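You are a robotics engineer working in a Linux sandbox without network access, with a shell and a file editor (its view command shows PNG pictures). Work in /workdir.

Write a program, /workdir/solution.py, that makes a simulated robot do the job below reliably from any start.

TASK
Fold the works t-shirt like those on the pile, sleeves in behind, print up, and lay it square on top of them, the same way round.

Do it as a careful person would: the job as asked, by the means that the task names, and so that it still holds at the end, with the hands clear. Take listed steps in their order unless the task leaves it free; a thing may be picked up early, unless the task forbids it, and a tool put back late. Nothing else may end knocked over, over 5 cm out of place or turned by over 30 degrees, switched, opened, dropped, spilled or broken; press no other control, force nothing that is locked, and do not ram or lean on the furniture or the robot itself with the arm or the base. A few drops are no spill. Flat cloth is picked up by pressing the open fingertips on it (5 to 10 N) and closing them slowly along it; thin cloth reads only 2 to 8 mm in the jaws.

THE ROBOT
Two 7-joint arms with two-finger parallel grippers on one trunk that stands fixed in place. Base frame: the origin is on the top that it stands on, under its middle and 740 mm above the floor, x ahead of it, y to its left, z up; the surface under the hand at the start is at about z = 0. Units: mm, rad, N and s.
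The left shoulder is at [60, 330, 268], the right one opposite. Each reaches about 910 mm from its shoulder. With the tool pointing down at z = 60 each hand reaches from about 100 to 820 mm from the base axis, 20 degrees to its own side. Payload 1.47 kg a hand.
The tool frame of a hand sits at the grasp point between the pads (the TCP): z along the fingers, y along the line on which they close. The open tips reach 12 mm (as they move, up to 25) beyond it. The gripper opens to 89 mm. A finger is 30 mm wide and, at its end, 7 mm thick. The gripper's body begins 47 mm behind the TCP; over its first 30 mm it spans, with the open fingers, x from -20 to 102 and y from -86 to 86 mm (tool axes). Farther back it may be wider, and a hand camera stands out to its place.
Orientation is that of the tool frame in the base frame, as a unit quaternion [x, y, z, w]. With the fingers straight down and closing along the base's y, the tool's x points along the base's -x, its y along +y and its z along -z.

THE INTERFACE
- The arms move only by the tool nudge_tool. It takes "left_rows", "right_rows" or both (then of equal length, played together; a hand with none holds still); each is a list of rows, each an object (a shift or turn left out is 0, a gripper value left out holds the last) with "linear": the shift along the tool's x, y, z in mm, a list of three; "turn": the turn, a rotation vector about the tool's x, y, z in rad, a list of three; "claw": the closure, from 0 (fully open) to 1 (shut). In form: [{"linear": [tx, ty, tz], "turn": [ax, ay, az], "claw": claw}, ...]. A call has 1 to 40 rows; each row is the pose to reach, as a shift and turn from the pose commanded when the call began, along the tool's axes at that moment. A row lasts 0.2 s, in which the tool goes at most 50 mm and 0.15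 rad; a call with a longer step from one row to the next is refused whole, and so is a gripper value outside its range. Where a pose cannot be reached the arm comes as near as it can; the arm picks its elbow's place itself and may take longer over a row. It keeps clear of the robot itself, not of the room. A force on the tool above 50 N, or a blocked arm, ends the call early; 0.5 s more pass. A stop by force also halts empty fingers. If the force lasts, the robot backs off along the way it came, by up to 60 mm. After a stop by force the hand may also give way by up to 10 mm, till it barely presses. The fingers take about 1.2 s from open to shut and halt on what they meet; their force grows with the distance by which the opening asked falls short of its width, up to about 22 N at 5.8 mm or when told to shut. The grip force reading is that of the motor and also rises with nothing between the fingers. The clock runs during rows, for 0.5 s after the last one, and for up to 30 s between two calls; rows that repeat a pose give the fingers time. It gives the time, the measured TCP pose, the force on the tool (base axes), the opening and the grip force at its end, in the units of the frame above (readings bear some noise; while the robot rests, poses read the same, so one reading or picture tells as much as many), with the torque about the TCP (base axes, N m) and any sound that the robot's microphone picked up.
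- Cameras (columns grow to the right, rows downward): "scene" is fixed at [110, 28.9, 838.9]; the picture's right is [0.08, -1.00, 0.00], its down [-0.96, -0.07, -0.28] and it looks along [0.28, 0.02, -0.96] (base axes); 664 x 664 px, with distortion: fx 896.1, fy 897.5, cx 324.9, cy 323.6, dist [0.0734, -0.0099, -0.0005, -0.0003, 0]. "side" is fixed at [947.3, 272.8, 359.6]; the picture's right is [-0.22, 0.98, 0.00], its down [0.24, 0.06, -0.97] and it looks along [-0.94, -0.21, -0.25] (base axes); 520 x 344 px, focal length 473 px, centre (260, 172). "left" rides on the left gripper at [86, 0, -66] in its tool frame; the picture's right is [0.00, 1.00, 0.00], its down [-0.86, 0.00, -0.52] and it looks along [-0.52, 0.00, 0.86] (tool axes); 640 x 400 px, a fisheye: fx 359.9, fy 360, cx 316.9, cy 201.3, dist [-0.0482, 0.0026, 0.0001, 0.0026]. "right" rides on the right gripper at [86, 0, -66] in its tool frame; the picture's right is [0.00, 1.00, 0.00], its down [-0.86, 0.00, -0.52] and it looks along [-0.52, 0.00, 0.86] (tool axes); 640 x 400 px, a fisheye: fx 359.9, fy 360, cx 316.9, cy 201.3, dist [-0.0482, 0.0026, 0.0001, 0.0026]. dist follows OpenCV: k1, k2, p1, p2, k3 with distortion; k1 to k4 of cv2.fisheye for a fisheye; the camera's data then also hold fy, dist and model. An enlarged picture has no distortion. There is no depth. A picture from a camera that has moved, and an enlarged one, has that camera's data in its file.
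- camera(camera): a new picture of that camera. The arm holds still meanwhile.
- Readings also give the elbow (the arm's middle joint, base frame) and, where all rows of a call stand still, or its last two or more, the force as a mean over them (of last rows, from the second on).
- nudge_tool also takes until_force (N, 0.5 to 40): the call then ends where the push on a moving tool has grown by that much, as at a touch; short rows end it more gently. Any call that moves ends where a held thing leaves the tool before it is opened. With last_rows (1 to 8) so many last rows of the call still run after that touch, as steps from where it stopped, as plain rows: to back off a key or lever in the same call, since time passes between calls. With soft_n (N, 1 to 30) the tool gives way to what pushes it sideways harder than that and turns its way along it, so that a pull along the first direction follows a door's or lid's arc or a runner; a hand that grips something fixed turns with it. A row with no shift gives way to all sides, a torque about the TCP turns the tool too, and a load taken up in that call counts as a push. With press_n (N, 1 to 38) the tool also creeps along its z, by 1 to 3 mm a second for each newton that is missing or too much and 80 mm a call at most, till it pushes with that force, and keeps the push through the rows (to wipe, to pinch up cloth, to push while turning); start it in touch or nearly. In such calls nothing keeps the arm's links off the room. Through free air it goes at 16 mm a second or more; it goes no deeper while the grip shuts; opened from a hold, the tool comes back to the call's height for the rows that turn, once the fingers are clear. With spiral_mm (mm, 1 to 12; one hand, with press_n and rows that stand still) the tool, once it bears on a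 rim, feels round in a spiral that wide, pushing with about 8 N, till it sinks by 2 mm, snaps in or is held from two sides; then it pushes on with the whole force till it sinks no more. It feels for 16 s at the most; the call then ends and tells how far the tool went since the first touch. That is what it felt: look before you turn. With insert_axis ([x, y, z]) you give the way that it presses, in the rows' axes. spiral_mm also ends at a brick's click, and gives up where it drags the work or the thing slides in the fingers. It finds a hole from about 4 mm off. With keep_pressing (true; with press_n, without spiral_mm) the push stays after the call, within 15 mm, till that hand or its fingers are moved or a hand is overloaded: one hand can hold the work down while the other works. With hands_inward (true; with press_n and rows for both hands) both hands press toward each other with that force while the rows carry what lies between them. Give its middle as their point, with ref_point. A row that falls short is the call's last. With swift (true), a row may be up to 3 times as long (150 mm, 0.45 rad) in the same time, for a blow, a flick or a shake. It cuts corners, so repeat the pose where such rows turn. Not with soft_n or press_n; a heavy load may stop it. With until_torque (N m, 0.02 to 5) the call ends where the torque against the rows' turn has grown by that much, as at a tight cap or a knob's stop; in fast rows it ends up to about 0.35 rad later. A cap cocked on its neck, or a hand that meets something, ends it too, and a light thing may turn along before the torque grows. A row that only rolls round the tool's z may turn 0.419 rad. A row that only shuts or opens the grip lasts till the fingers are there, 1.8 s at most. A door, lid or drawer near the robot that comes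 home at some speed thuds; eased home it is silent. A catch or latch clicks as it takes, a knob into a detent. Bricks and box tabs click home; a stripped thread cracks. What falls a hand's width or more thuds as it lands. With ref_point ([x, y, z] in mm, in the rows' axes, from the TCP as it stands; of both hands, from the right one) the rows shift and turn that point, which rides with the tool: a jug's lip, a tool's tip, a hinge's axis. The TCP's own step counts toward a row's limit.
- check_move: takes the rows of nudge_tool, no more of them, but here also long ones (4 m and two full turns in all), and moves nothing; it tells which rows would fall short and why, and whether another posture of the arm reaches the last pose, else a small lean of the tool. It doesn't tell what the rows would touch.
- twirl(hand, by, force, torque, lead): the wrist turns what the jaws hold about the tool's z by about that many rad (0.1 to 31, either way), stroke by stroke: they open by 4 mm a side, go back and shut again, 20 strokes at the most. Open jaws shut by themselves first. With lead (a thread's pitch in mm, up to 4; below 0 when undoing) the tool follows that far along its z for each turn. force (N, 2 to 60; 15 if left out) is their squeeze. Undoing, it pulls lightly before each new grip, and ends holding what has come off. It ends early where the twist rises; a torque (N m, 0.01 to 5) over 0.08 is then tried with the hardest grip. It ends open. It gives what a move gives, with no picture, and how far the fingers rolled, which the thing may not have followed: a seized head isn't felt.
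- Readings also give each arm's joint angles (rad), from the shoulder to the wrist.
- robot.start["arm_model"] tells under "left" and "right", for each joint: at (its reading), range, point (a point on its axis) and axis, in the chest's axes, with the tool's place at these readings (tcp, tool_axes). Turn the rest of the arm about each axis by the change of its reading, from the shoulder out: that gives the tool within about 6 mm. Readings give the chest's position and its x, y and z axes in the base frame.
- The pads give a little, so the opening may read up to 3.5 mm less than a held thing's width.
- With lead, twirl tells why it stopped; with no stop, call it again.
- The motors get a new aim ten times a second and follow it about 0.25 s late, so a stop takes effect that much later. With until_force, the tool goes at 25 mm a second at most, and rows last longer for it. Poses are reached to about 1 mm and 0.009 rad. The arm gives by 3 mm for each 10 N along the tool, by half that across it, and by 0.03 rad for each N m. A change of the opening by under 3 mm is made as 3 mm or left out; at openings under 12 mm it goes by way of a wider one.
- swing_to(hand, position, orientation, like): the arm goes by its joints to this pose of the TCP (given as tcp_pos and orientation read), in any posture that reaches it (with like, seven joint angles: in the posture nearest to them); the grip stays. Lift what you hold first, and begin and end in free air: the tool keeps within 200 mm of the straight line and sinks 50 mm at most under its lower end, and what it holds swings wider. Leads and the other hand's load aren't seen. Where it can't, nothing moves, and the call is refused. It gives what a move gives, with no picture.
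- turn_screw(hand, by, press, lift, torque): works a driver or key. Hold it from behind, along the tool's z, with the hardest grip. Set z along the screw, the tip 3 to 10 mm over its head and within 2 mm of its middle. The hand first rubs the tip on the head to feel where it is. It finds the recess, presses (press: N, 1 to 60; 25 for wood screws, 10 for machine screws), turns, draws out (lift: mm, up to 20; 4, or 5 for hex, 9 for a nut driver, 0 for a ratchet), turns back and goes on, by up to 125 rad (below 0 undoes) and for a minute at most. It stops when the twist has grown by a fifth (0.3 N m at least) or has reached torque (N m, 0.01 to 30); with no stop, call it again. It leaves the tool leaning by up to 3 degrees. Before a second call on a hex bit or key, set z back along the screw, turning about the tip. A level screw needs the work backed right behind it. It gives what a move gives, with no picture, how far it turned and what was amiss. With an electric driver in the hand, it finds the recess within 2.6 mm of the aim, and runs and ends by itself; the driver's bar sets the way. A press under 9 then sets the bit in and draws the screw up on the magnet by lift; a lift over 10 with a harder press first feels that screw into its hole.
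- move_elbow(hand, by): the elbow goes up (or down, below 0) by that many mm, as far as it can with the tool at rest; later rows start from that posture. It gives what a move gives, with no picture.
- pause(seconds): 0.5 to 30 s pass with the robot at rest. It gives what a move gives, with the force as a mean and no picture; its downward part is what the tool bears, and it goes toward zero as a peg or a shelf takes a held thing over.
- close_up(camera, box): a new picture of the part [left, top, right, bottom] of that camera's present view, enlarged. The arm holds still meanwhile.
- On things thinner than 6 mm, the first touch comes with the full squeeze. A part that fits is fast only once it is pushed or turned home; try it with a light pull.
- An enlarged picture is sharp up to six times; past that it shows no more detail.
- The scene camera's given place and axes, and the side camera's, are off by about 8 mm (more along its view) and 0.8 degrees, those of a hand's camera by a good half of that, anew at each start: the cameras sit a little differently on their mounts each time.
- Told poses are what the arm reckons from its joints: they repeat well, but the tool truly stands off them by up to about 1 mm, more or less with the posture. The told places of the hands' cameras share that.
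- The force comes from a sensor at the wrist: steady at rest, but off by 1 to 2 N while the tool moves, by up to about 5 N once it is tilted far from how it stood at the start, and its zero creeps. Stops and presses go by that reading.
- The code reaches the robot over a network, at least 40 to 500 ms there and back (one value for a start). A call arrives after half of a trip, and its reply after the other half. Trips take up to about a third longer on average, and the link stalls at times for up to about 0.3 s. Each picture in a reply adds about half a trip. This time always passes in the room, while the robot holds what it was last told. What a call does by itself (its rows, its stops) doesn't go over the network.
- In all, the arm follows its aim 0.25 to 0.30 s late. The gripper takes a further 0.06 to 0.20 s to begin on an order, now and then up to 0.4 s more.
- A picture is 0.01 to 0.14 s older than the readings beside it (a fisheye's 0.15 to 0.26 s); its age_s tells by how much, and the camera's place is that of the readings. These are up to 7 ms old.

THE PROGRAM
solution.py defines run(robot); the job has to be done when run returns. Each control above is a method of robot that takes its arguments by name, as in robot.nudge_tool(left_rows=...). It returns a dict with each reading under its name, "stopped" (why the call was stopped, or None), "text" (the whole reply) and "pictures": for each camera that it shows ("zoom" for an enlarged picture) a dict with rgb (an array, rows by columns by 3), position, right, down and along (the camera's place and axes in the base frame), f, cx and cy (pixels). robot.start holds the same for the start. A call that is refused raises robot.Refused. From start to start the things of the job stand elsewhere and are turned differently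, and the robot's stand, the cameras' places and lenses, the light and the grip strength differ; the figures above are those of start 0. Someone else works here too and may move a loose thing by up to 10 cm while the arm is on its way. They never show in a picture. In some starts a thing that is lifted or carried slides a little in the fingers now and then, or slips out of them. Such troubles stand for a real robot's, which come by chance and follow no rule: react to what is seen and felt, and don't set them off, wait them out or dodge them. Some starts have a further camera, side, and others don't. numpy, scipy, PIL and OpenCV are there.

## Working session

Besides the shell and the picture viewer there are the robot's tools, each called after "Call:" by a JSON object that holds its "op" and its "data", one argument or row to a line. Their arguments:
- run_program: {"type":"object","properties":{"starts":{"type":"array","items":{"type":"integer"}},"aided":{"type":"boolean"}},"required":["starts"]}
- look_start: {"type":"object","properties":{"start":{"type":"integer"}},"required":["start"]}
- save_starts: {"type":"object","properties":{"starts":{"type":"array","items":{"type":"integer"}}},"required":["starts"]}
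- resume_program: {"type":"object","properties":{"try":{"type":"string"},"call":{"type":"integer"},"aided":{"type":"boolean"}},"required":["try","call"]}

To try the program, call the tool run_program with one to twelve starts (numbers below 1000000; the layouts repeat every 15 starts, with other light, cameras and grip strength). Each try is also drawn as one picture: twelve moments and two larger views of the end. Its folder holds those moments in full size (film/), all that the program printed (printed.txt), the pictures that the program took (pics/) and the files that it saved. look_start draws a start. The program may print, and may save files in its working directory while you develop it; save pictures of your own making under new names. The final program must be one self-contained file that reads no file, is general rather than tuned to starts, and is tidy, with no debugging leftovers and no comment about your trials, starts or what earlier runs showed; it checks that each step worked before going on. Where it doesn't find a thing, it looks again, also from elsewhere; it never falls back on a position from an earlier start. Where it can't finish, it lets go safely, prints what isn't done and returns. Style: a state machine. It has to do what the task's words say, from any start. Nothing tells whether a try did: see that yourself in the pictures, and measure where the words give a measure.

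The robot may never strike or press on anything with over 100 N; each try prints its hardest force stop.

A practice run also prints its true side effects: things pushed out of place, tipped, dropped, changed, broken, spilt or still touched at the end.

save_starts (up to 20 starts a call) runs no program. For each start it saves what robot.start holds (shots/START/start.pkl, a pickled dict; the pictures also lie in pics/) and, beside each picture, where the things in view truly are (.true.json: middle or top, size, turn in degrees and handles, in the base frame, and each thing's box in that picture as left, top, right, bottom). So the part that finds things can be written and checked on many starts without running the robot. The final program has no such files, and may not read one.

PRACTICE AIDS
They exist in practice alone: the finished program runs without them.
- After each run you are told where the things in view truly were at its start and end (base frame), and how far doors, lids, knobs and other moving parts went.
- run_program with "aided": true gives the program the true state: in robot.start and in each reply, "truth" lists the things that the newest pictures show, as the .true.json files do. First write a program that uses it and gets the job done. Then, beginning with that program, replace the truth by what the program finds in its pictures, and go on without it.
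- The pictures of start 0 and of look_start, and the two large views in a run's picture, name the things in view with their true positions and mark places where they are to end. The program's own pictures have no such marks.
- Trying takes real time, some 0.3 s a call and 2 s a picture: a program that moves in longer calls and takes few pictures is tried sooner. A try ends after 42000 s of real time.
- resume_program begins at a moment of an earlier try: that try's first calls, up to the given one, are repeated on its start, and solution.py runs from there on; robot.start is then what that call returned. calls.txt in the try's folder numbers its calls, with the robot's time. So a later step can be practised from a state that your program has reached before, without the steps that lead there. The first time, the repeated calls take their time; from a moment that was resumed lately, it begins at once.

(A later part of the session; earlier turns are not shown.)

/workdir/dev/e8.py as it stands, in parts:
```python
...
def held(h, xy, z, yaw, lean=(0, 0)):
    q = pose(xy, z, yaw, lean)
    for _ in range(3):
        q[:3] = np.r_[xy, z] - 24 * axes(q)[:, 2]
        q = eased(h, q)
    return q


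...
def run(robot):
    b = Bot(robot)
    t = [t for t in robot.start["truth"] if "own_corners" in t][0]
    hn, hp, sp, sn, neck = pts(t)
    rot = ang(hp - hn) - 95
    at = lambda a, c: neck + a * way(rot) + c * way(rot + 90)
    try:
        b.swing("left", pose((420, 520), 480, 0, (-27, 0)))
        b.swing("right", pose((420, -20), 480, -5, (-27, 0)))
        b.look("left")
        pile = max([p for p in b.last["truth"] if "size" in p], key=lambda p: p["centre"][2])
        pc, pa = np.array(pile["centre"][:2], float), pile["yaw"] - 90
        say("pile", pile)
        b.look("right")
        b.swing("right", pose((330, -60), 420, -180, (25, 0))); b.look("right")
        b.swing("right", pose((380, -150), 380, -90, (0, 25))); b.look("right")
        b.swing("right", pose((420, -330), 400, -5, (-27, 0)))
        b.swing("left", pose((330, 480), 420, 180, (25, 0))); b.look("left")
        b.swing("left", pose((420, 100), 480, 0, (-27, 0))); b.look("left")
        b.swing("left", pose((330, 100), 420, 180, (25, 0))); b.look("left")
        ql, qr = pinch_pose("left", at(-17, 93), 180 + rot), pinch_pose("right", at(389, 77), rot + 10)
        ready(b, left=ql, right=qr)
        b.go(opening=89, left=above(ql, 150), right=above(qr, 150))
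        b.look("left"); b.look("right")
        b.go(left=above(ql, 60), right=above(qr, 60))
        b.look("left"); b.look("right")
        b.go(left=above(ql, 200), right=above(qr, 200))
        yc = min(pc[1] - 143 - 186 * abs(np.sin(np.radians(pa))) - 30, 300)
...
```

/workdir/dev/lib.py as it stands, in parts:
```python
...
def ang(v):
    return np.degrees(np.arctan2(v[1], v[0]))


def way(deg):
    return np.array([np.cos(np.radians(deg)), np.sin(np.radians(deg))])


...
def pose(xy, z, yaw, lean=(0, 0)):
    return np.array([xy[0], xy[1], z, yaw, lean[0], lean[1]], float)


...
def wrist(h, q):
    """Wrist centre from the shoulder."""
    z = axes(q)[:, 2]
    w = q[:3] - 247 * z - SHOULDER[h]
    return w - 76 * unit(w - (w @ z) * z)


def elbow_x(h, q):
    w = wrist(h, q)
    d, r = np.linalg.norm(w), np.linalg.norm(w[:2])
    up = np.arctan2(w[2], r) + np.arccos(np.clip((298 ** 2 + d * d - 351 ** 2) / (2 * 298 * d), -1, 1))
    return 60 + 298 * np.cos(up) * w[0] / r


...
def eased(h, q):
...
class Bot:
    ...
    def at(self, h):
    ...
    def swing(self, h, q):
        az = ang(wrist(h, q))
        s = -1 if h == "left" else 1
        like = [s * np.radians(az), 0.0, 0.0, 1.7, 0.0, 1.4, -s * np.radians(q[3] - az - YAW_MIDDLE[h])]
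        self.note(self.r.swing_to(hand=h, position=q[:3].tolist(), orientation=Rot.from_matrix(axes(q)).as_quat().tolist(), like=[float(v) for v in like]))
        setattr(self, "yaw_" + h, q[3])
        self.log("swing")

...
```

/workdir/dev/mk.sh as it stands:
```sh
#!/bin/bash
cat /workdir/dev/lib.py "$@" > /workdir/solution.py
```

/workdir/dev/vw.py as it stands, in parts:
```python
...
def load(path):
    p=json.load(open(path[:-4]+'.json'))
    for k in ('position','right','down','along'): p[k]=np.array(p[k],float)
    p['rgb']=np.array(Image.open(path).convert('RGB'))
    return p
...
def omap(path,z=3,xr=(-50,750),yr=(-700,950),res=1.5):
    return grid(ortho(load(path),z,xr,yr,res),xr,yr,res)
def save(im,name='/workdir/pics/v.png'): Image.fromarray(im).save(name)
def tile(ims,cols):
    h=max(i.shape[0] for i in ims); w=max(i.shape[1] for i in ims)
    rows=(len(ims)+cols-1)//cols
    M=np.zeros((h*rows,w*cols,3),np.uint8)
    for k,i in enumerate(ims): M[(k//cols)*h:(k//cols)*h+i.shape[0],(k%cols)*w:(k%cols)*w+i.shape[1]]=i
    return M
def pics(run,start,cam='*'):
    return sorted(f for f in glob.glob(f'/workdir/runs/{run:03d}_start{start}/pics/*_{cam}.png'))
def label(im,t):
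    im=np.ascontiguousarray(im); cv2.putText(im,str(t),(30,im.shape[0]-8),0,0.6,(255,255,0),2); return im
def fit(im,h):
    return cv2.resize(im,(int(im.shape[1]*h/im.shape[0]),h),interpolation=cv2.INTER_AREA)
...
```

Call:
{"op": "run_program", "data": {
  "starts": [0,1,2,3,5,6,7,8,11,12,13,14],
  "aided": true
}}

```text
start 0: the program ran to its end; ended at 6 s after 2 calls; force stops 0; side effects: none; picture: runs/010_start0/film.png
truly, at the start (base frame, mm): blue works t-shirt middle [329.0, 128.0, 12.0], its own corners (two of the hem, then the upper outer ends) [[611.0, -99.0, 10.0], [572.0, 330.0, 2.0], [193.0, 444.0, 7.0], [191.0, -84.0, 40.0]], the middle of its top edge [181.0, 147.0, 2.0], 56% lying open
truly, at the end (base frame, mm): blue works t-shirt middle [329.0, 128.0, 12.0], its own corners (two of the hem, then the upper outer ends) [[611.0, -99.0, 10.0], [572.0, 330.0, 2.0], [193.0, 444.0, 7.0], [191.0, -84.0, 40.0]], the middle of its top edge [181.0, 147.0, 2.0], 56% lying open
stopped 1 it found no way there; nothing moved

start 1: the program ran to its end; ended at 7 s after 2 calls; force stops 0; side effects: none; picture: runs/010_start1/film.png
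truly, at the start (base frame, mm): blue works t-shirt middle [327.0, 36.0, 12.0], its own corners (two of the hem, then the upper outer ends) [[621.0, -176.0, 10.0], [561.0, 250.0, 2.0], [176.0, 345.0, 7.0], [201.0, -183.0, 40.0]], the middle of its top edge [179.0, 47.0, 2.0], 56% lying open; folded works t-shirt middle [350.0, 607.0, 29.0], turned 75.0 degrees; folded works t-shirt middle [338.0, 612.0, 9.0], turned 72.0 degrees
truly, at the end (base frame, mm): blue works t-shirt middle [327.0, 36.0, 12.0], its own corners (two of the hem, then the upper outer ends) [[621.0, -176.0, 10.0], [561.0, 250.0, 2.0], [176.0, 345.0, 7.0], [201.0, -183.0, 40.0]], the middle of its top edge [179.0, 47.0, 2.0], 56% lying open
stopped 1 it found no way there; nothing moved

start 2: the program ran to its end; ended at 6 s after 2 calls; force stops 0; side effects: none; picture: runs/010_start2/film.png
truly, at the start (base frame, mm): blue works t-shirt middle [319.0, 43.0, 12.0], its own corners (two of the hem, then the upper outer ends) [[592.0, -194.0, 10.0], [570.0, 236.0, 2.0], [196.0, 365.0, 7.0], [173.0, -164.0, 40.0]], the middle of its top edge [172.0, 68.0, 2.0], 56% lying open; folded works t-shirt middle [311.0, 610.0, 29.0], turned 99.0 degrees; folded works t-shirt middle [295.0, 606.0, 9.0], turned 96.0 degrees
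truly, at the end (base frame, mm): blue works t-shirt middle [319.0, 43.0, 12.0], its own corners (two of the hem, then the upper outer ends) [[592.0, -194.0, 10.0], [570.0, 236.0, 2.0], [196.0, 365.0, 7.0], [173.0, -164.0, 40.0]], the middle of its top edge [172.0, 68.0, 2.0], 56% lying open
stopped 1 it found no way there; nothing moved

start 3: the program ran to its end; ended at 6 s after 2 calls; force stops 0; side effects: none; picture: runs/010_start3/film.png
truly, at the start (base frame, mm): blue works t-shirt middle [308.0, -146.0, 12.0], its own corners (two of the hem, then the upper outer ends) [[613.0, -341.0, 10.0], [528.0, 81.0, 2.0], [139.0, 154.0, 7.0], [194.0, -372.0, 40.0]], the middle of its top edge [159.0, -143.0, 2.0], 56% lying open; folded works t-shirt middle [366.0, 401.0, 29.0], turned 98.0 degrees
truly, at the end (base frame, mm): blue works t-shirt middle [308.0, -146.0, 12.0], its own corners (two of the hem, then the upper outer ends) [[613.0, -341.0, 10.0], [528.0, 81.0, 2.0], [139.0, 154.0, 7.0], [194.0, -372.0, 40.0]], the middle of its top edge [159.0, -143.0, 2.0], 56% lying open
stopped 1 it found no way there; nothing moved

start 5: the program ran to its end; ended at 2 s after 2 calls; force stops 0; side effects: none; picture: runs/010_start5/film.png
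truly, at the start (base frame, mm): blue works t-shirt middle [345.0, 77.0, 12.0], its own corners (two of the hem, then the upper outer ends) [[637.0, -137.0, 10.0], [580.0, 289.0, 2.0], [197.0, 388.0, 7.0], [216.0, -137.0, 40.0]], the middle of its top edge [197.0, 90.0, 2.0], 57% lying open; folded works t-shirt middle [360.0, 627.0, 29.0], turned 88.0 degrees; folded works t-shirt middle [343.0, 638.0, 9.0], turned 85.0 degrees
truly, at the end (base frame, mm): blue works t-shirt middle [345.0, 77.0, 12.0], its own corners (two of the hem, then the upper outer ends) [[637.0, -137.0, 10.0], [580.0, 289.0, 2.0], [197.0, 388.0, 7.0], [216.0, -137.0, 40.0]], the middle of its top edge [197.0, 90.0, 2.0], 57% lying open
stopped 1 it found no way there; nothing moved

start 6: the program ran to its end; ended at 7 s after 2 calls; force stops 0; side effects: none; picture: runs/010_start6/film.png
truly, at the start (base frame, mm): blue works t-shirt middle [343.0, 70.0, 12.0], its own corners (two of the hem, then the upper outer ends) [[642.0, -133.0, 10.0], [570.0, 291.0, 2.0], [183.0, 375.0, 7.0], [222.0, -152.0, 41.0]], the middle of its top edge [194.0, 78.0, 2.0], 57% lying open
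truly, at the end (base frame, mm): blue works t-shirt middle [343.0, 70.0, 12.0], its own corners (two of the hem, then the upper outer ends) [[642.0, -133.0, 10.0], [570.0, 291.0, 2.0], [183.0, 375.0, 7.0], [222.0, -152.0, 41.0]], the middle of its top edge [194.0, 78.0, 2.0], 57% lying open
stopped 1 it found no way there; nothing moved

start 7: the program ran to its end; ended at 6 s after 2 calls; force stops 0; side effects: none; picture: runs/010_start7/film.png
truly, at the start (base frame, mm): blue works t-shirt middle [320.0, -158.0, 12.0], its own corners (two of the hem, then the upper outer ends) [[641.0, -325.0, 10.0], [519.0, 88.0, 2.0], [125.0, 126.0, 7.0], [226.0, -393.0, 41.0]], the middle of its top edge [171.0, -168.0, 2.0], 56% lying open
truly, at the end (base frame, mm): blue works t-shirt middle [320.0, -158.0, 12.0], its own corners (two of the hem, then the upper outer ends) [[641.0, -325.0, 10.0], [519.0, 88.0, 2.0], [125.0, 126.0, 7.0], [226.0, -393.0, 41.0]], the middle of its top edge [171.0, -168.0, 2.0], 56% lying open
stopped 1 it found no way there; nothing moved

start 8: the program ran to its end; ended at 7 s after 2 calls; force stops 0; side effects: none; picture: runs/010_start8/film.png
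truly, at the start (base frame, mm): blue works t-shirt middle [348.0, 75.0, 12.0], its own corners (two of the hem, then the upper outer ends) [[635.0, -146.0, 10.0], [588.0, 281.0, 2.0], [207.0, 389.0, 7.0], [215.0, -140.0, 40.0]], the middle of its top edge [200.0, 91.0, 2.0], 57% lying open; folded works t-shirt middle [361.0, 620.0, 29.0], turned 73.0 degrees; folded works t-shirt middle [350.0, 623.0, 9.0], turned 71.0 degrees
truly, at the end (base frame, mm): blue works t-shirt middle [348.0, 75.0, 12.0], its own corners (two of the hem, then the upper outer ends) [[635.0, -146.0, 10.0], [588.0, 281.0, 2.0], [207.0, 389.0, 7.0], [215.0, -140.0, 40.0]], the middle of its top edge [200.0, 91.0, 2.0], 57% lying open
stopped 1 it found no way there; nothing moved

start 11: the program ran to its end; ended at 6 s after 2 calls; force stops 0; side effects: none; picture: runs/010_start11/film.png
truly, at the start (base frame, mm): blue works t-shirt middle [326.0, 44.0, 12.0], its own corners (two of the hem, then the upper outer ends) [[616.0, -172.0, 10.0], [562.0, 254.0, 2.0], [179.0, 355.0, 7.0], [196.0, -173.0, 41.0]], the middle of its top edge [178.0, 57.0, 2.0], 56% lying open; folded works t-shirt middle [363.0, 599.0, 29.0], turned 94.0 degrees
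truly, at the end (base frame, mm): blue works t-shirt middle [326.0, 44.0, 12.0], its own corners (two of the hem, then the upper outer ends) [[616.0, -172.0, 10.0], [562.0, 254.0, 2.0], [179.0, 355.0, 7.0], [196.0, -173.0, 41.0]], the middle of its top edge [178.0, 57.0, 2.0], 56% lying open
stopped 1 it found no way there; nothing moved

start 12: the program ran to its end; ended at 7 s after 2 calls; force stops 0; side effects: none; picture: runs/010_start12/film.png
truly, at the start (base frame, mm): blue works t-shirt middle [309.0, -99.0, 12.0], its own corners (two of the hem, then the upper outer ends) [[618.0, -289.0, 10.0], [526.0, 132.0, 2.0], [136.0, 198.0, 7.0], [199.0, -327.0, 40.0]], the middle of its top edge [161.0, -99.0, 2.0], 57% lying open
truly, at the end (base frame, mm): blue works t-shirt middle [309.0, -99.0, 12.0], its own corners (two of the hem, then the upper outer ends) [[618.0, -289.0, 10.0], [526.0, 132.0, 2.0], [136.0, 198.0, 7.0], [199.0, -327.0, 40.0]], the middle of its top edge [161.0, -99.0, 2.0], 57% lying open
stopped 1 it found no way there; nothing moved

start 13: the program ran to its end; ended at 3 s after 2 calls; force stops 0; side effects: none; picture: runs/010_start13/film.png
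truly, at the start (base frame, mm): blue works t-shirt middle [317.0, 69.0, 12.0], its own corners (two of the hem, then the upper outer ends) [[583.0, -177.0, 10.0], [574.0, 253.0, 2.0], [204.0, 394.0, 7.0], [165.0, -133.0, 40.0]], the middle of its top edge [171.0, 98.0, 2.0], 57% lying open; folded works t-shirt middle [328.0, 576.0, 29.0], turned 85.0 degrees; folded works t-shirt middle [312.0, 591.0, 9.0], turned 82.0 degrees
truly, at the end (base frame, mm): blue works t-shirt middle [317.0, 69.0, 12.0], its own corners (two of the hem, then the upper outer ends) [[583.0, -177.0, 10.0], [574.0, 253.0, 2.0], [204.0, 394.0, 7.0], [165.0, -133.0, 40.0]], the middle of its top edge [171.0, 98.0, 2.0], 57% lying open
stopped 1 it found no way there; nothing moved

start 14: the program ran to its end; ended at 7 s after 2 calls; force stops 0; side effects: none; picture: runs/010_start14/film.png
truly, at the start (base frame, mm): blue works t-shirt middle [332.0, 46.0, 12.0], its own corners (two of the hem, then the upper outer ends) [[632.0, -156.0, 10.0], [558.0, 267.0, 2.0], [171.0, 351.0, 7.0], [212.0, -177.0, 40.0]], the middle of its top edge [183.0, 53.0, 2.0], 56% lying open
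truly, at the end (base frame, mm): blue works t-shirt middle [332.0, 46.0, 12.0], its own corners (two of the hem, then the upper outer ends) [[632.0, -156.0, 10.0], [558.0, 267.0, 2.0], [171.0, 351.0, 7.0], [212.0, -177.0, 40.0]], the middle of its top edge [183.0, 53.0, 2.0], 56% lying open
stopped 1 it found no way there; nothing moved
```

```bash
cd /workdir/dev; python3 - <<'E'
import re
s=open('e8.py').read()
s=s.replace("pose((420, 520), 480, 0, (-27, 0))","pose((380, 520), 450, 0, (-22, 0))").replace("pose((420, -20), 480, -5, (-27, 0))","pose((380, -50), 450, -5, (-22, 0))").replace("pose((420, 100), 480, 0, (-27, 0))","pose((380, 60), 450, 0, (-22, 0))")
s=s.replace("pose((330, -60), 420, -180, (25, 0))","pose((380, -60), 400, -180, (15, 0))").replace("pose((330, 480), 420, 180, (25, 0))","pose((380, 560), 400, 180, (15, 0))").replace("pose((330, 100), 420, 180, (25, 0))","pose((380, 60), 400, 180, (15, 0))")
s=s.replace("pose((380, -150), 380, -90, (0, 25))","pose((380, 60), 380, -90, (0, -15))")
open('e8.py','w').write(s)
s=open('lib.py').read()
s=s.replace("""        az = ang(wrist(h, q))
        s = -1""","""        q = eased(h, q)
        az = ang(wrist(h, q))
        s = -1""")
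open('lib.py','w').write(s)
E
cat > /tmp/a.py <<'E'
from lib import *
for h,q in [("left",pose((380, 520), 450, 0, (-22, 0))),("right",pose((380, -50), 450, -5, (-22, 0))),("right",pose((420, -20), 480, -5, (-27, 0))),("right",pose((380, -60), 400, -180, (15, 0))),("right",pose((380, 60), 380, -90, (0, -15))),("left",pose((380, 560), 400, 180, (15, 0)))]:
    print(h,np.linalg.norm(wrist(h,q)).round(),elbow_x(h,q).round())
E
./py /tmp/a.py; ./mk.sh e8.py; python3 fake.py 0 3 5 14 2 2>&1 | cut -c1-400
```

```text
left 579.0 120.0
right 607.0 157.0
right 673.0 251.0
right 464.0 29.0
right 604.0 142.0
left 446.0 7.0
===== 0
#46 move t=36.1/0 | [578, 622,
===== 3
#46 move t=35.9/0 | [534, 544,
===== 5
#46 move t=36.1/0 | [546, 628,
===== 14
#46 move t=34.7/0 | [641, 456,
===== 2
#46 move t=35.5/0 | [496, 632,
```

Call:
{"op": "run_program", "data": {
  "starts": [0,1,2,3,5,6,7,8,11,12,13,14],
  "aided": true
}}

```text
start 0: the program ran to its end; ended at 84 s after 46 calls; force stops 0; side effects: none; picture: runs/011_start0/film.png
truly, at the start (base frame, mm): blue works t-shirt middle [329.0, 128.0, 12.0], its own corners (two of the hem, then the upper outer ends) [[611.0, -99.0, 10.0], [572.0, 330.0, 2.0], [193.0, 444.0, 7.0], [191.0, -84.0, 40.0]], the middle of its top edge [181.0, 147.0, 2.0], 56% lying open
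truly, at the end (base frame, mm): blue works t-shirt middle [329.0, 128.0, 12.0], its own corners (two of the hem, then the upper outer ends) [[611.0, -99.0, 10.0], [572.0, 330.0, 2.0], [193.0, 444.0, 7.0], [191.0, -84.0, 40.0]], the middle of its top edge [181.0, 147.0, 2.0], 56% lying open; folded works t-shirt middle [397.0, 670.0, 29.0], turned 82.0 degrees; folded works t-shirt middle [382.0, 682.0, 9.0], turned 80.0 degrees

start 1: the program ran to its end; ended at 83 s after 46 calls; force stops 0; side effects: none; picture: runs/011_start1/film.png
truly, at the start (base frame, mm): blue works t-shirt middle [327.0, 36.0, 12.0], its own corners (two of the hem, then the upper outer ends) [[621.0, -176.0, 10.0], [561.0, 250.0, 2.0], [176.0, 345.0, 7.0], [201.0, -183.0, 40.0]], the middle of its top edge [179.0, 47.0, 2.0], 56% lying open; folded works t-shirt middle [350.0, 607.0, 29.0], turned 75.0 degrees; folded works t-shirt middle [338.0, 612.0, 9.0], turned 72.0 degrees
truly, at the end (base frame, mm): blue works t-shirt middle [327.0, 36.0, 12.0], its own corners (two of the hem, then the upper outer ends) [[621.0, -176.0, 10.0], [561.0, 250.0, 2.0], [176.0, 345.0, 7.0], [201.0, -183.0, 40.0]], the middle of its top edge [179.0, 47.0, 2.0], 56% lying open; folded works t-shirt middle [350.0, 607.0, 29.0], turned 75.0 degrees; folded works t-shirt middle [338.0, 612.0, 9.0], turned 72.0 degrees

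start 2: the program ran to its end; ended at 80 s after 46 calls; force stops 0; side effects: none; picture: runs/011_start2/film.png
truly, at the start (base frame, mm): blue works t-shirt middle [319.0, 43.0, 12.0], its own corners (two of the hem, then the upper outer ends) [[592.0, -194.0, 10.0], [570.0, 236.0, 2.0], [196.0, 365.0, 7.0], [173.0, -164.0, 40.0]], the middle of its top edge [172.0, 68.0, 2.0], 56% lying open; folded works t-shirt middle [311.0, 610.0, 29.0], turned 99.0 degrees; folded works t-shirt middle [295.0, 606.0, 9.0], turned 96.0 degrees
truly, at the end (base frame, mm): blue works t-shirt middle [319.0, 43.0, 12.0], its own corners (two of the hem, then the upper outer ends) [[592.0, -194.0, 10.0], [570.0, 236.0, 2.0], [196.0, 365.0, 7.0], [173.0, -164.0, 40.0]], the middle of its top edge [172.0, 68.0, 2.0], 56% lying open; folded works t-shirt middle [311.0, 610.0, 29.0], turned 99.0 degrees; folded works t-shirt middle [295.0, 606.0, 9.0], turned 96.0 degrees

start 3: the program ran to its end; ended at 87 s after 46 calls; force stops 0; side effects: none; picture: runs/011_start3/film.png
truly, at the start (base frame, mm): blue works t-shirt middle [308.0, -146.0, 12.0], its own corners (two of the hem, then the upper outer ends) [[613.0, -341.0, 10.0], [528.0, 81.0, 2.0], [139.0, 154.0, 7.0], [194.0, -372.0, 40.0]], the middle of its top edge [159.0, -143.0, 2.0], 56% lying open; folded works t-shirt middle [366.0, 401.0, 29.0], turned 98.0 degrees
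truly, at the end (base frame, mm): blue works t-shirt middle [308.0, -146.0, 12.0], its own corners (two of the hem, then the upper outer ends) [[613.0, -341.0, 10.0], [528.0, 81.0, 2.0], [139.0, 154.0, 7.0], [194.0, -372.0, 40.0]], the middle of its top edge [159.0, -143.0, 2.0], 56% lying open; folded works t-shirt middle [366.0, 401.0, 29.0], turned 98.0 degrees; folded works t-shirt middle [349.0, 399.0, 9.0], turned 95.0 degrees

start 5: the program ran to its end; ended at 86 s after 46 calls; force stops 0; side effects: none; picture: runs/011_start5/film.png
truly, at the start (base frame, mm): blue works t-shirt middle [345.0, 77.0, 12.0], its own corners (two of the hem, then the upper outer ends) [[637.0, -137.0, 10.0], [580.0, 289.0, 2.0], [197.0, 388.0, 7.0], [216.0, -137.0, 40.0]], the middle of its top edge [197.0, 90.0, 2.0], 57% lying open; folded works t-shirt middle [360.0, 627.0, 29.0], turned 88.0 degrees; folded works t-shirt middle [343.0, 638.0, 9.0], turned 85.0 degrees
truly, at the end (base frame, mm): blue works t-shirt middle [345.0, 77.0, 12.0], its own corners (two of the hem, then the upper outer ends) [[637.0, -137.0, 10.0], [580.0, 289.0, 2.0], [197.0, 388.0, 7.0], [216.0, -137.0, 40.0]], the middle of its top edge [197.0, 90.0, 2.0], 57% lying open; folded works t-shirt middle [360.0, 627.0, 29.0], turned 88.0 degrees; folded works t-shirt middle [343.0, 638.0, 9.0], turned 85.0 degrees

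start 6: the program ran to its end; ended at 103 s after 46 calls; force stops 0; side effects: none; picture: runs/011_start6/film.png
truly, at the start (base frame, mm): blue works t-shirt middle [343.0, 70.0, 12.0], its own corners (two of the hem, then the upper outer ends) [[642.0, -133.0, 10.0], [570.0, 291.0, 2.0], [183.0, 375.0, 7.0], [222.0, -152.0, 41.0]], the middle of its top edge [194.0, 78.0, 2.0], 57% lying open
truly, at the end (base frame, mm): blue works t-shirt middle [343.0, 70.0, 12.0], its own corners (two of the hem, then the upper outer ends) [[642.0, -133.0, 10.0], [570.0, 291.0, 2.0], [183.0, 375.0, 7.0], [222.0, -152.0, 41.0]], the middle of its top edge [194.0, 78.0, 2.0], 57% lying open; folded works t-shirt middle [389.0, 631.0, 29.0], turned 84.0 degrees; folded works t-shirt middle [373.0, 646.0, 9.0], turned 82.0 degrees

start 7: the program ran to its end; ended at 87 s after 46 calls; force stops 0; side effects: none; picture: runs/011_start7/film.png
truly, at the start (base frame, mm): blue works t-shirt middle [320.0, -158.0, 12.0], its own corners (two of the hem, then the upper outer ends) [[641.0, -325.0, 10.0], [519.0, 88.0, 2.0], [125.0, 126.0, 7.0], [226.0, -393.0, 41.0]], the middle of its top edge [171.0, -168.0, 2.0], 56% lying open
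truly, at the end (base frame, mm): blue works t-shirt middle [320.0, -158.0, 12.0], its own corners (two of the hem, then the upper outer ends) [[641.0, -325.0, 10.0], [519.0, 88.0, 2.0], [125.0, 126.0, 7.0], [226.0, -393.0, 41.0]], the middle of its top edge [171.0, -168.0, 2.0], 56% lying open; folded works t-shirt middle [406.0, 429.0, 29.0], turned 107.0 degrees; folded works t-shirt middle [390.0, 432.0, 9.0], turned 104.0 degrees

start 8: the program ran to its end; ended at 97 s after 46 calls; force stops 0; side effects: none; picture: runs/011_start8/film.png
truly, at the start (base frame, mm): blue works t-shirt middle [348.0, 75.0, 12.0], its own corners (two of the hem, then the upper outer ends) [[635.0, -146.0, 10.0], [588.0, 281.0, 2.0], [207.0, 389.0, 7.0], [215.0, -140.0, 40.0]], the middle of its top edge [200.0, 91.0, 2.0], 57% lying open; folded works t-shirt middle [361.0, 620.0, 29.0], turned 73.0 degrees; folded works t-shirt middle [350.0, 623.0, 9.0], turned 71.0 degrees
truly, at the end (base frame, mm): blue works t-shirt middle [348.0, 75.0, 12.0], its own corners (two of the hem, then the upper outer ends) [[635.0, -146.0, 10.0], [588.0, 281.0, 2.0], [207.0, 389.0, 7.0], [215.0, -140.0, 40.0]], the middle of its top edge [200.0, 91.0, 2.0], 57% lying open; folded works t-shirt middle [361.0, 620.0, 29.0], turned 73.0 degrees; folded works t-shirt middle [350.0, 623.0, 9.0], turned 71.0 degrees

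start 11: the program ran to its end; ended at 76 s after 46 calls; force stops 0; side effects: none; picture: runs/011_start11/film.png
truly, at the start (base frame, mm): blue works t-shirt middle [326.0, 44.0, 12.0], its own corners (two of the hem, then the upper outer ends) [[616.0, -172.0, 10.0], [562.0, 254.0, 2.0], [179.0, 355.0, 7.0], [196.0, -173.0, 41.0]], the middle of its top edge [178.0, 57.0, 2.0], 56% lying open; folded works t-shirt middle [363.0, 599.0, 29.0], turned 94.0 degrees
truly, at the end (base frame, mm): blue works t-shirt middle [326.0, 44.0, 12.0], its own corners (two of the hem, then the upper outer ends) [[616.0, -172.0, 10.0], [562.0, 254.0, 2.0], [179.0, 355.0, 7.0], [196.0, -173.0, 41.0]], the middle of its top edge [178.0, 57.0, 2.0], 56% lying open; folded works t-shirt middle [363.0, 599.0, 29.0], turned 94.0 degrees; folded works t-shirt middle [347.0, 603.0, 9.0], turned 91.0 degrees

start 12: the program ran to its end; ended at 88 s after 46 calls; force stops 0; side effects: none; picture: runs/011_start12/film.png
truly, at the start (base frame, mm): blue works t-shirt middle [309.0, -99.0, 12.0], its own corners (two of the hem, then the upper outer ends) [[618.0, -289.0, 10.0], [526.0, 132.0, 2.0], [136.0, 198.0, 7.0], [199.0, -327.0, 40.0]], the middle of its top edge [161.0, -99.0, 2.0], 57% lying open
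truly, at the end (base frame, mm): blue works t-shirt middle [309.0, -99.0, 12.0], its own corners (two of the hem, then the upper outer ends) [[618.0, -289.0, 10.0], [526.0, 132.0, 2.0], [136.0, 198.0, 7.0], [199.0, -327.0, 40.0]], the middle of its top edge [161.0, -99.0, 2.0], 57% lying open; folded works t-shirt middle [355.0, 446.0, 29.0], turned 90.0 degrees; folded works t-shirt middle [337.0, 454.0, 9.0], turned 88.0 degrees

start 13: the program ran to its end; ended at 95 s after 46 calls; force stops 0; side effects: none; picture: runs/011_start13/film.png
truly, at the start (base frame, mm): blue works t-shirt middle [317.0, 69.0, 12.0], its own corners (two of the hem, then the upper outer ends) [[583.0, -177.0, 10.0], [574.0, 253.0, 2.0], [204.0, 394.0, 7.0], [165.0, -133.0, 40.0]], the middle of its top edge [171.0, 98.0, 2.0], 57% lying open; folded works t-shirt middle [328.0, 576.0, 29.0], turned 85.0 degrees; folded works t-shirt middle [312.0, 591.0, 9.0], turned 82.0 degrees
truly, at the end (base frame, mm): blue works t-shirt middle [317.0, 69.0, 12.0], its own corners (two of the hem, then the upper outer ends) [[583.0, -177.0, 10.0], [574.0, 253.0, 2.0], [204.0, 394.0, 7.0], [165.0, -133.0, 40.0]], the middle of its top edge [171.0, 98.0, 2.0], 57% lying open; folded works t-shirt middle [328.0, 576.0, 29.0], turned 85.0 degrees; folded works t-shirt middle [312.0, 591.0, 9.0], turned 82.0 degrees

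start 14: the program ran to its end; ended at 97 s after 46 calls; force stops 0; side effects: none; picture: runs/011_start14/film.png
truly, at the start (base frame, mm): blue works t-shirt middle [332.0, 46.0, 12.0], its own corners (two of the hem, then the upper outer ends) [[632.0, -156.0, 10.0], [558.0, 267.0, 2.0], [171.0, 351.0, 7.0], [212.0, -177.0, 40.0]], the middle of its top edge [183.0, 53.0, 2.0], 56% lying open
truly, at the end (base frame, mm): blue works t-shirt middle [332.0, 46.0, 12.0], its own corners (two of the hem, then the upper outer ends) [[632.0, -156.0, 10.0], [558.0, 267.0, 2.0], [171.0, 351.0, 7.0], [212.0, -177.0, 40.0]], the middle of its top edge [183.0, 53.0, 2.0], 56% lying open
```

```bash
cd /workdir; grep -h "\['\|risk\|stopped" runs/011_start*/log.txt | cut -c1-300 | head; for s in 0 3 14; do echo == $s; grep shift runs/011_start$s/log.txt; grep "^#" runs/011_start$s/log.txt | tail -7 | sed 's/F\[[^]]*\] w[0-9.]*//g' | cut -c1-200; done; cd dev; cat > /tmp/a.py <<'E'
from vw import *
ims=[]
for s in (0,3,14):
    for cam in ('scene','side'):
        f=pics(11,s,cam)[-1]
        ims.append(label(fit(load(f)['rgb'],344),s))
save(tile([np.hstack(ims[i:i+2]) for i in (0,2,4)],2))
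E
./py /tmp/a.py
```

```text
== 0
shift 140
#38 move t=72.3/299 | [327, 658, 449, 262, -20, 3]  e[121, 376, 556] j-0.4 | [288, 407, 441, -98, -5, 50]  e[214, -164, 461] j0.6  
#39 move t=73.8/306 | [219, 672, 441, 262, -25, 4]  e[57, 349, 565] j-0.5 | [184, 423, 433, -98, -18, 47]  e[201, -147, 456] j0.7  
#42 move t=75.3/314 | [256, 668, 401, 262, -25, 3]  e[72, 355, 564] j-0.5 | [216, 418, 396, -98, -16, 45]  e[214, -150, 448] j0.7  
#43 move t=77.5/322 | [339, 657, 336, 262, -24, 3]  e[117, 370, 557] j-0.4 | [302, 409, 332, -98, -12, 41]  e[237, -145, 421] j0.6  
#44 move t=79.8/329 | [422, 644, 256, 262, -25, 3]  e[179, 389, 534] j-0.4 | [382, 396, 251, -98, -8, 42]  e[265, -153, 390] j0.5  
#45 move t=81.5/336 | [522, 630, 139, 262, -25, 4]  e[265, 411, 469] j-0.3 | [480, 380, 135, -98, 2, 48]  e[296, -159, 330] j0.5  
#46 move t=83.5/342 | [578, 623, 106, 262, -25, 3]  e[307, 423, 407] j-0.3 | [529, 370, 95, -98, 12, 58]  e[307, -164, 281] j0.5  
== 3
shift 0
#38 move t=75.5/270 | [283, 508, 448, 278, -20, -3]  e[18, 334, 563] j-0.2 | [310, 264, 448, -82, -8, 25]  e[202, -203, 497] j0.5  
#39 move t=77.1/275 | [175, 493, 441, 278, -25, -4]  e[-52, 308, 543] j-0.3 | [205, 252, 441, -82, -20, 16]  e[188, -196, 501] j0.6  
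#42 move t=79.6/286 | [210, 499, 401, 278, -25, -3]  e[-39, 312, 548] j-0.3 | [242, 257, 400, -82, -19, 14]  e[203, -183, 484] j0.6  
#43 move t=81.7/292 | [293, 510, 336, 278, -25, -3]  e[24, 332, 564] j-0.3 | [323, 268, 336, -82, -16, 16]  e[232, -183, 462] j0.5  
#44 move t=83.4/296 | [379, 522, 255, 278, -25, -4]  e[108, 353, 561] j-0.2 | [405, 279, 256, -82, -12, 19]  e[259, -174, 425] j0.5  
#45 move t=85.2/303 | [478, 536, 139, 278, -25, -4]  e[220, 380, 514] j-0.2 | [502, 290, 138, -82, -3, 28]  e[293, -180, 377] j0.4  
#46 move t=86.5/307 | [533, 544, 106, 278, -24, -3]  e[268, 392, 472] j-0.2 | [554, 295, 104, -82, 5, 34]  e[304, -180, 348] j0.4  
== 14
shift 380
#38 move t=84.0/305 | [403, 369, 448, 290, -19, -7]  e[94, 336, 564] j-0.2 | [473, 137, 447, -70, 5, 20]  e[231, -267, 503] j0.1  
#39 move t=86.6/313 | [300, 333, 441, 290, -23, -9]  e[8, 316, 561] j-0.2 | [378, 105, 443, -70, -12, 8]  e[229, -248, 499] j0.2  
#42 move t=89.1/322 | [335, 345, 400, 290, -24, -9]  e[30, 321, 564] j-0.2 | [410, 117, 402, -70, -11, 7]  e[244, -240, 484] j0.2  
#43 move t=90.6/327 | [414, 374, 337, 290, -24, -9]  e[100, 337, 563] j-0.2 | [488, 143, 338, -70, -4, 12]  e[267, -242, 463] j0.2  
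#44 move t=92.4/332 | [494, 404, 255, 290, -24, -9]  e[182, 357, 538] j-0.2 | [564, 171, 256, -70, 2, 17]  e[296, -230, 420] j0.2  
#45 move t=94.5/340 | [587, 437, 138, 290, -24, -9]  e[282, 382, 459] j-0.2 | [652, 200, 138, -70, 17, 27]  e[326, -232, 358] j0.2  
#46 move t=96.4/346 | [641, 456, 107, 290, -21, -8]  e[321, 392, 397] j-0.2 | [700, 217, 98, -70, 36, 42]  e[333, -216, 305] j0.3  
```

View /workdir/pics/v.png

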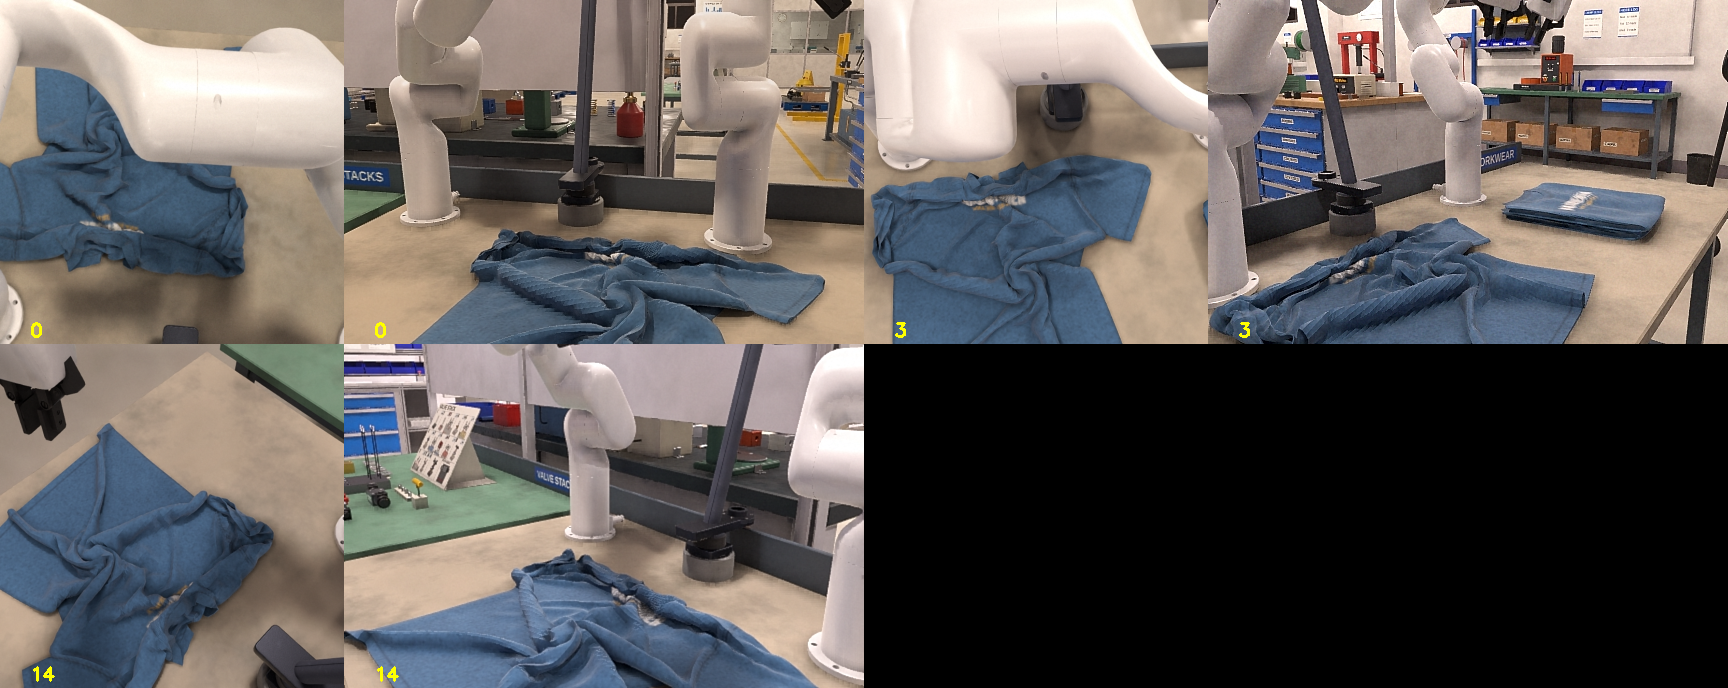

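```bash
cd /workdir/dev; ls ../runs/011_start0/pics/*.png | xargs -n1 basename | tr '\n' ' '; cat > /tmp/a.py <<'E'
from vw import *
s=0
L=pics(11,s,'left'); R=pics(11,s,'right')
ims=[label(load(f)['rgb'],os.path.basename(f)) for f in (L[1],R[1],L[3],L[-2],R[-2],L[-1],R[-1],L[2])]
save(tile([fit(i,330) for i in ims],3))
E
./py /tmp/a.py
```

```text
000_left.png 000_right.png 000_scene.png 000_side.png 004_left.png 005_right.png 007_right.png 010_right.png 014_left.png 016_left.png 019_left.png 024_left.png 025_right.png 027_left.png 028_right.png 051_scene.png 052_side.png 
```

View /workdir/pics/v.png

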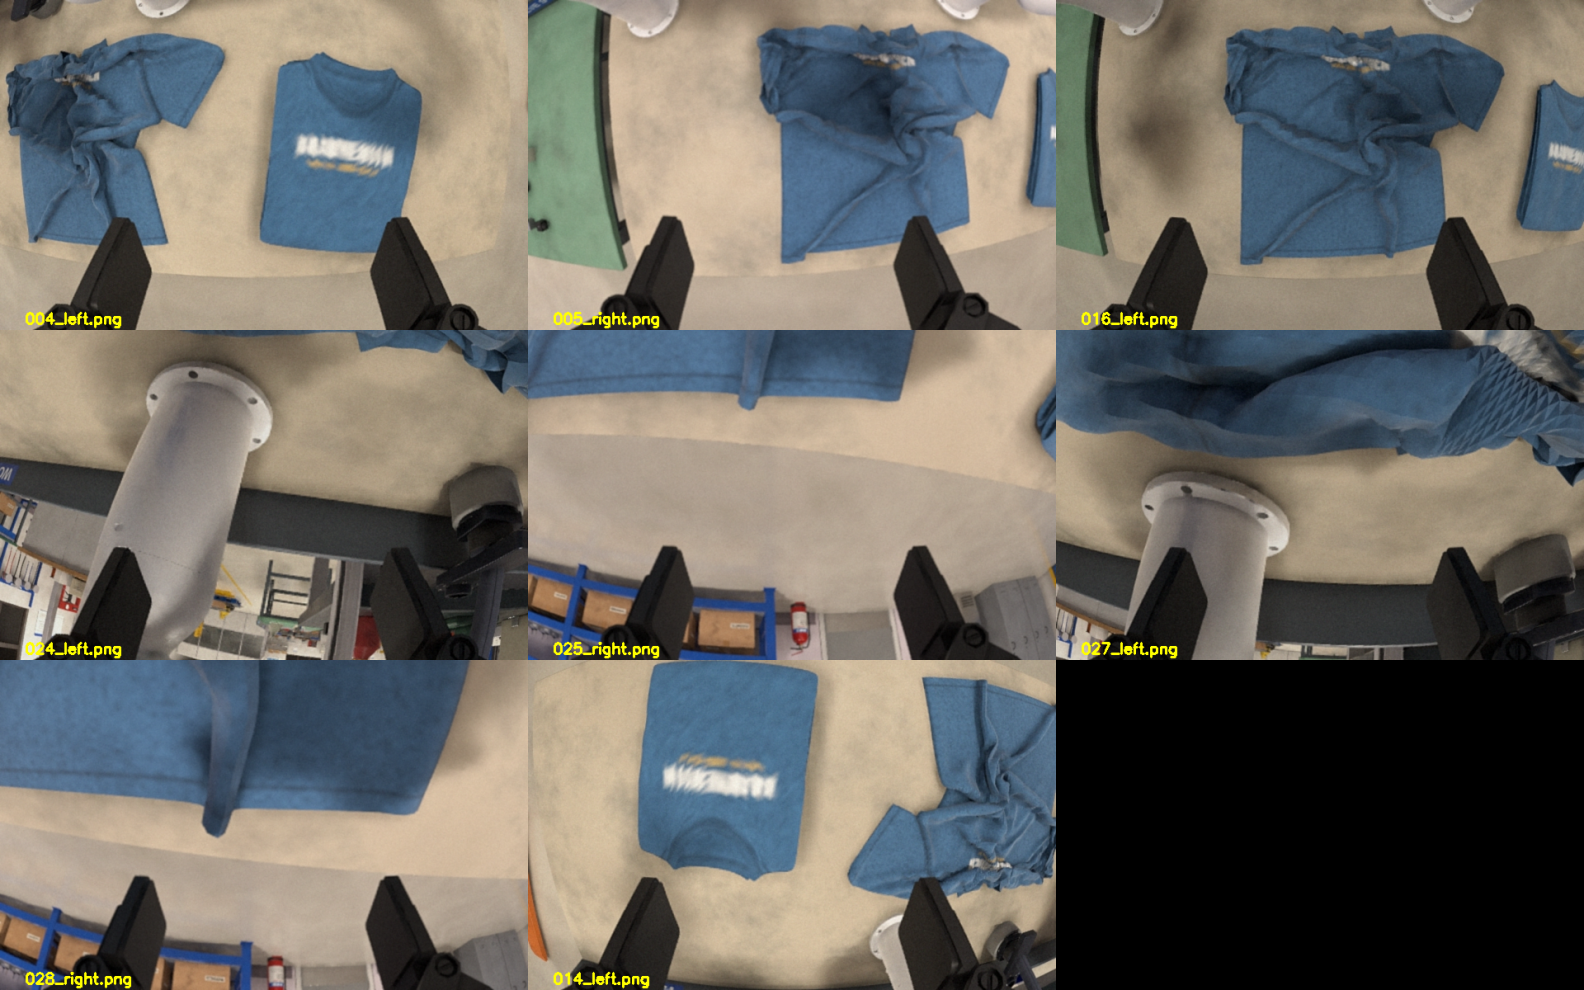

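```bash
cd /workdir/dev; cat >> vw.py <<'E'
def start_truth(s):
    for f in glob.glob(f'/workdir/shots/{s%15}/pics/*.true.json'):
        for t in json.load(open(f))['things']:
            if 'own_corners' in t: return t
def mark(im,p,xr,yr,res,c=(255,255,0),r=3):
    cv2.circle(im,(int(round((yr[1]-p[1])/res)),int(round((xr[1]-p[0])/res))),r,c,1)
E
cat > /tmp/a.py <<'E'
from vw import *
ims=[]
for s in (0,12):
    t=start_truth(s); hn,hp,sp,sn=[np.array(c[:2]) for c in t['own_corners']]; neck=np.array(t['neck'][:2])
    rot=ang(hp-hn)-95; at=lambda a,c: neck+a*way(rot)+c*way(rot+90)
    L=pics(11,s,'left'); R=pics(11,s,'right')
    for f,xr,yr,res,z in ((L[3],(80,680),(neck[1]-330,neck[1]+370),1.3,3),(L[-1],(neck[0]-100,neck[0]+130),(neck[1]-50,neck[1]+230),.5,8),(R[-1],(hp[0]-120,hp[0]+80),(hp[1]-200,hp[1]+50),.5,3)):
        im=omap(f,z,xr,yr,res)
        for p in (hn,hp,sp,sn,neck): mark(im,p,xr,yr,res)
        for p in (at(-17,93),at(-17,120),at(389,77)): mark(im,p,xr,yr,res,(0,255,0),5)
        ims.append(label(im,s))
save(tile(ims,3))
E
./py /tmp/a.py
```

```text
(no output)
```

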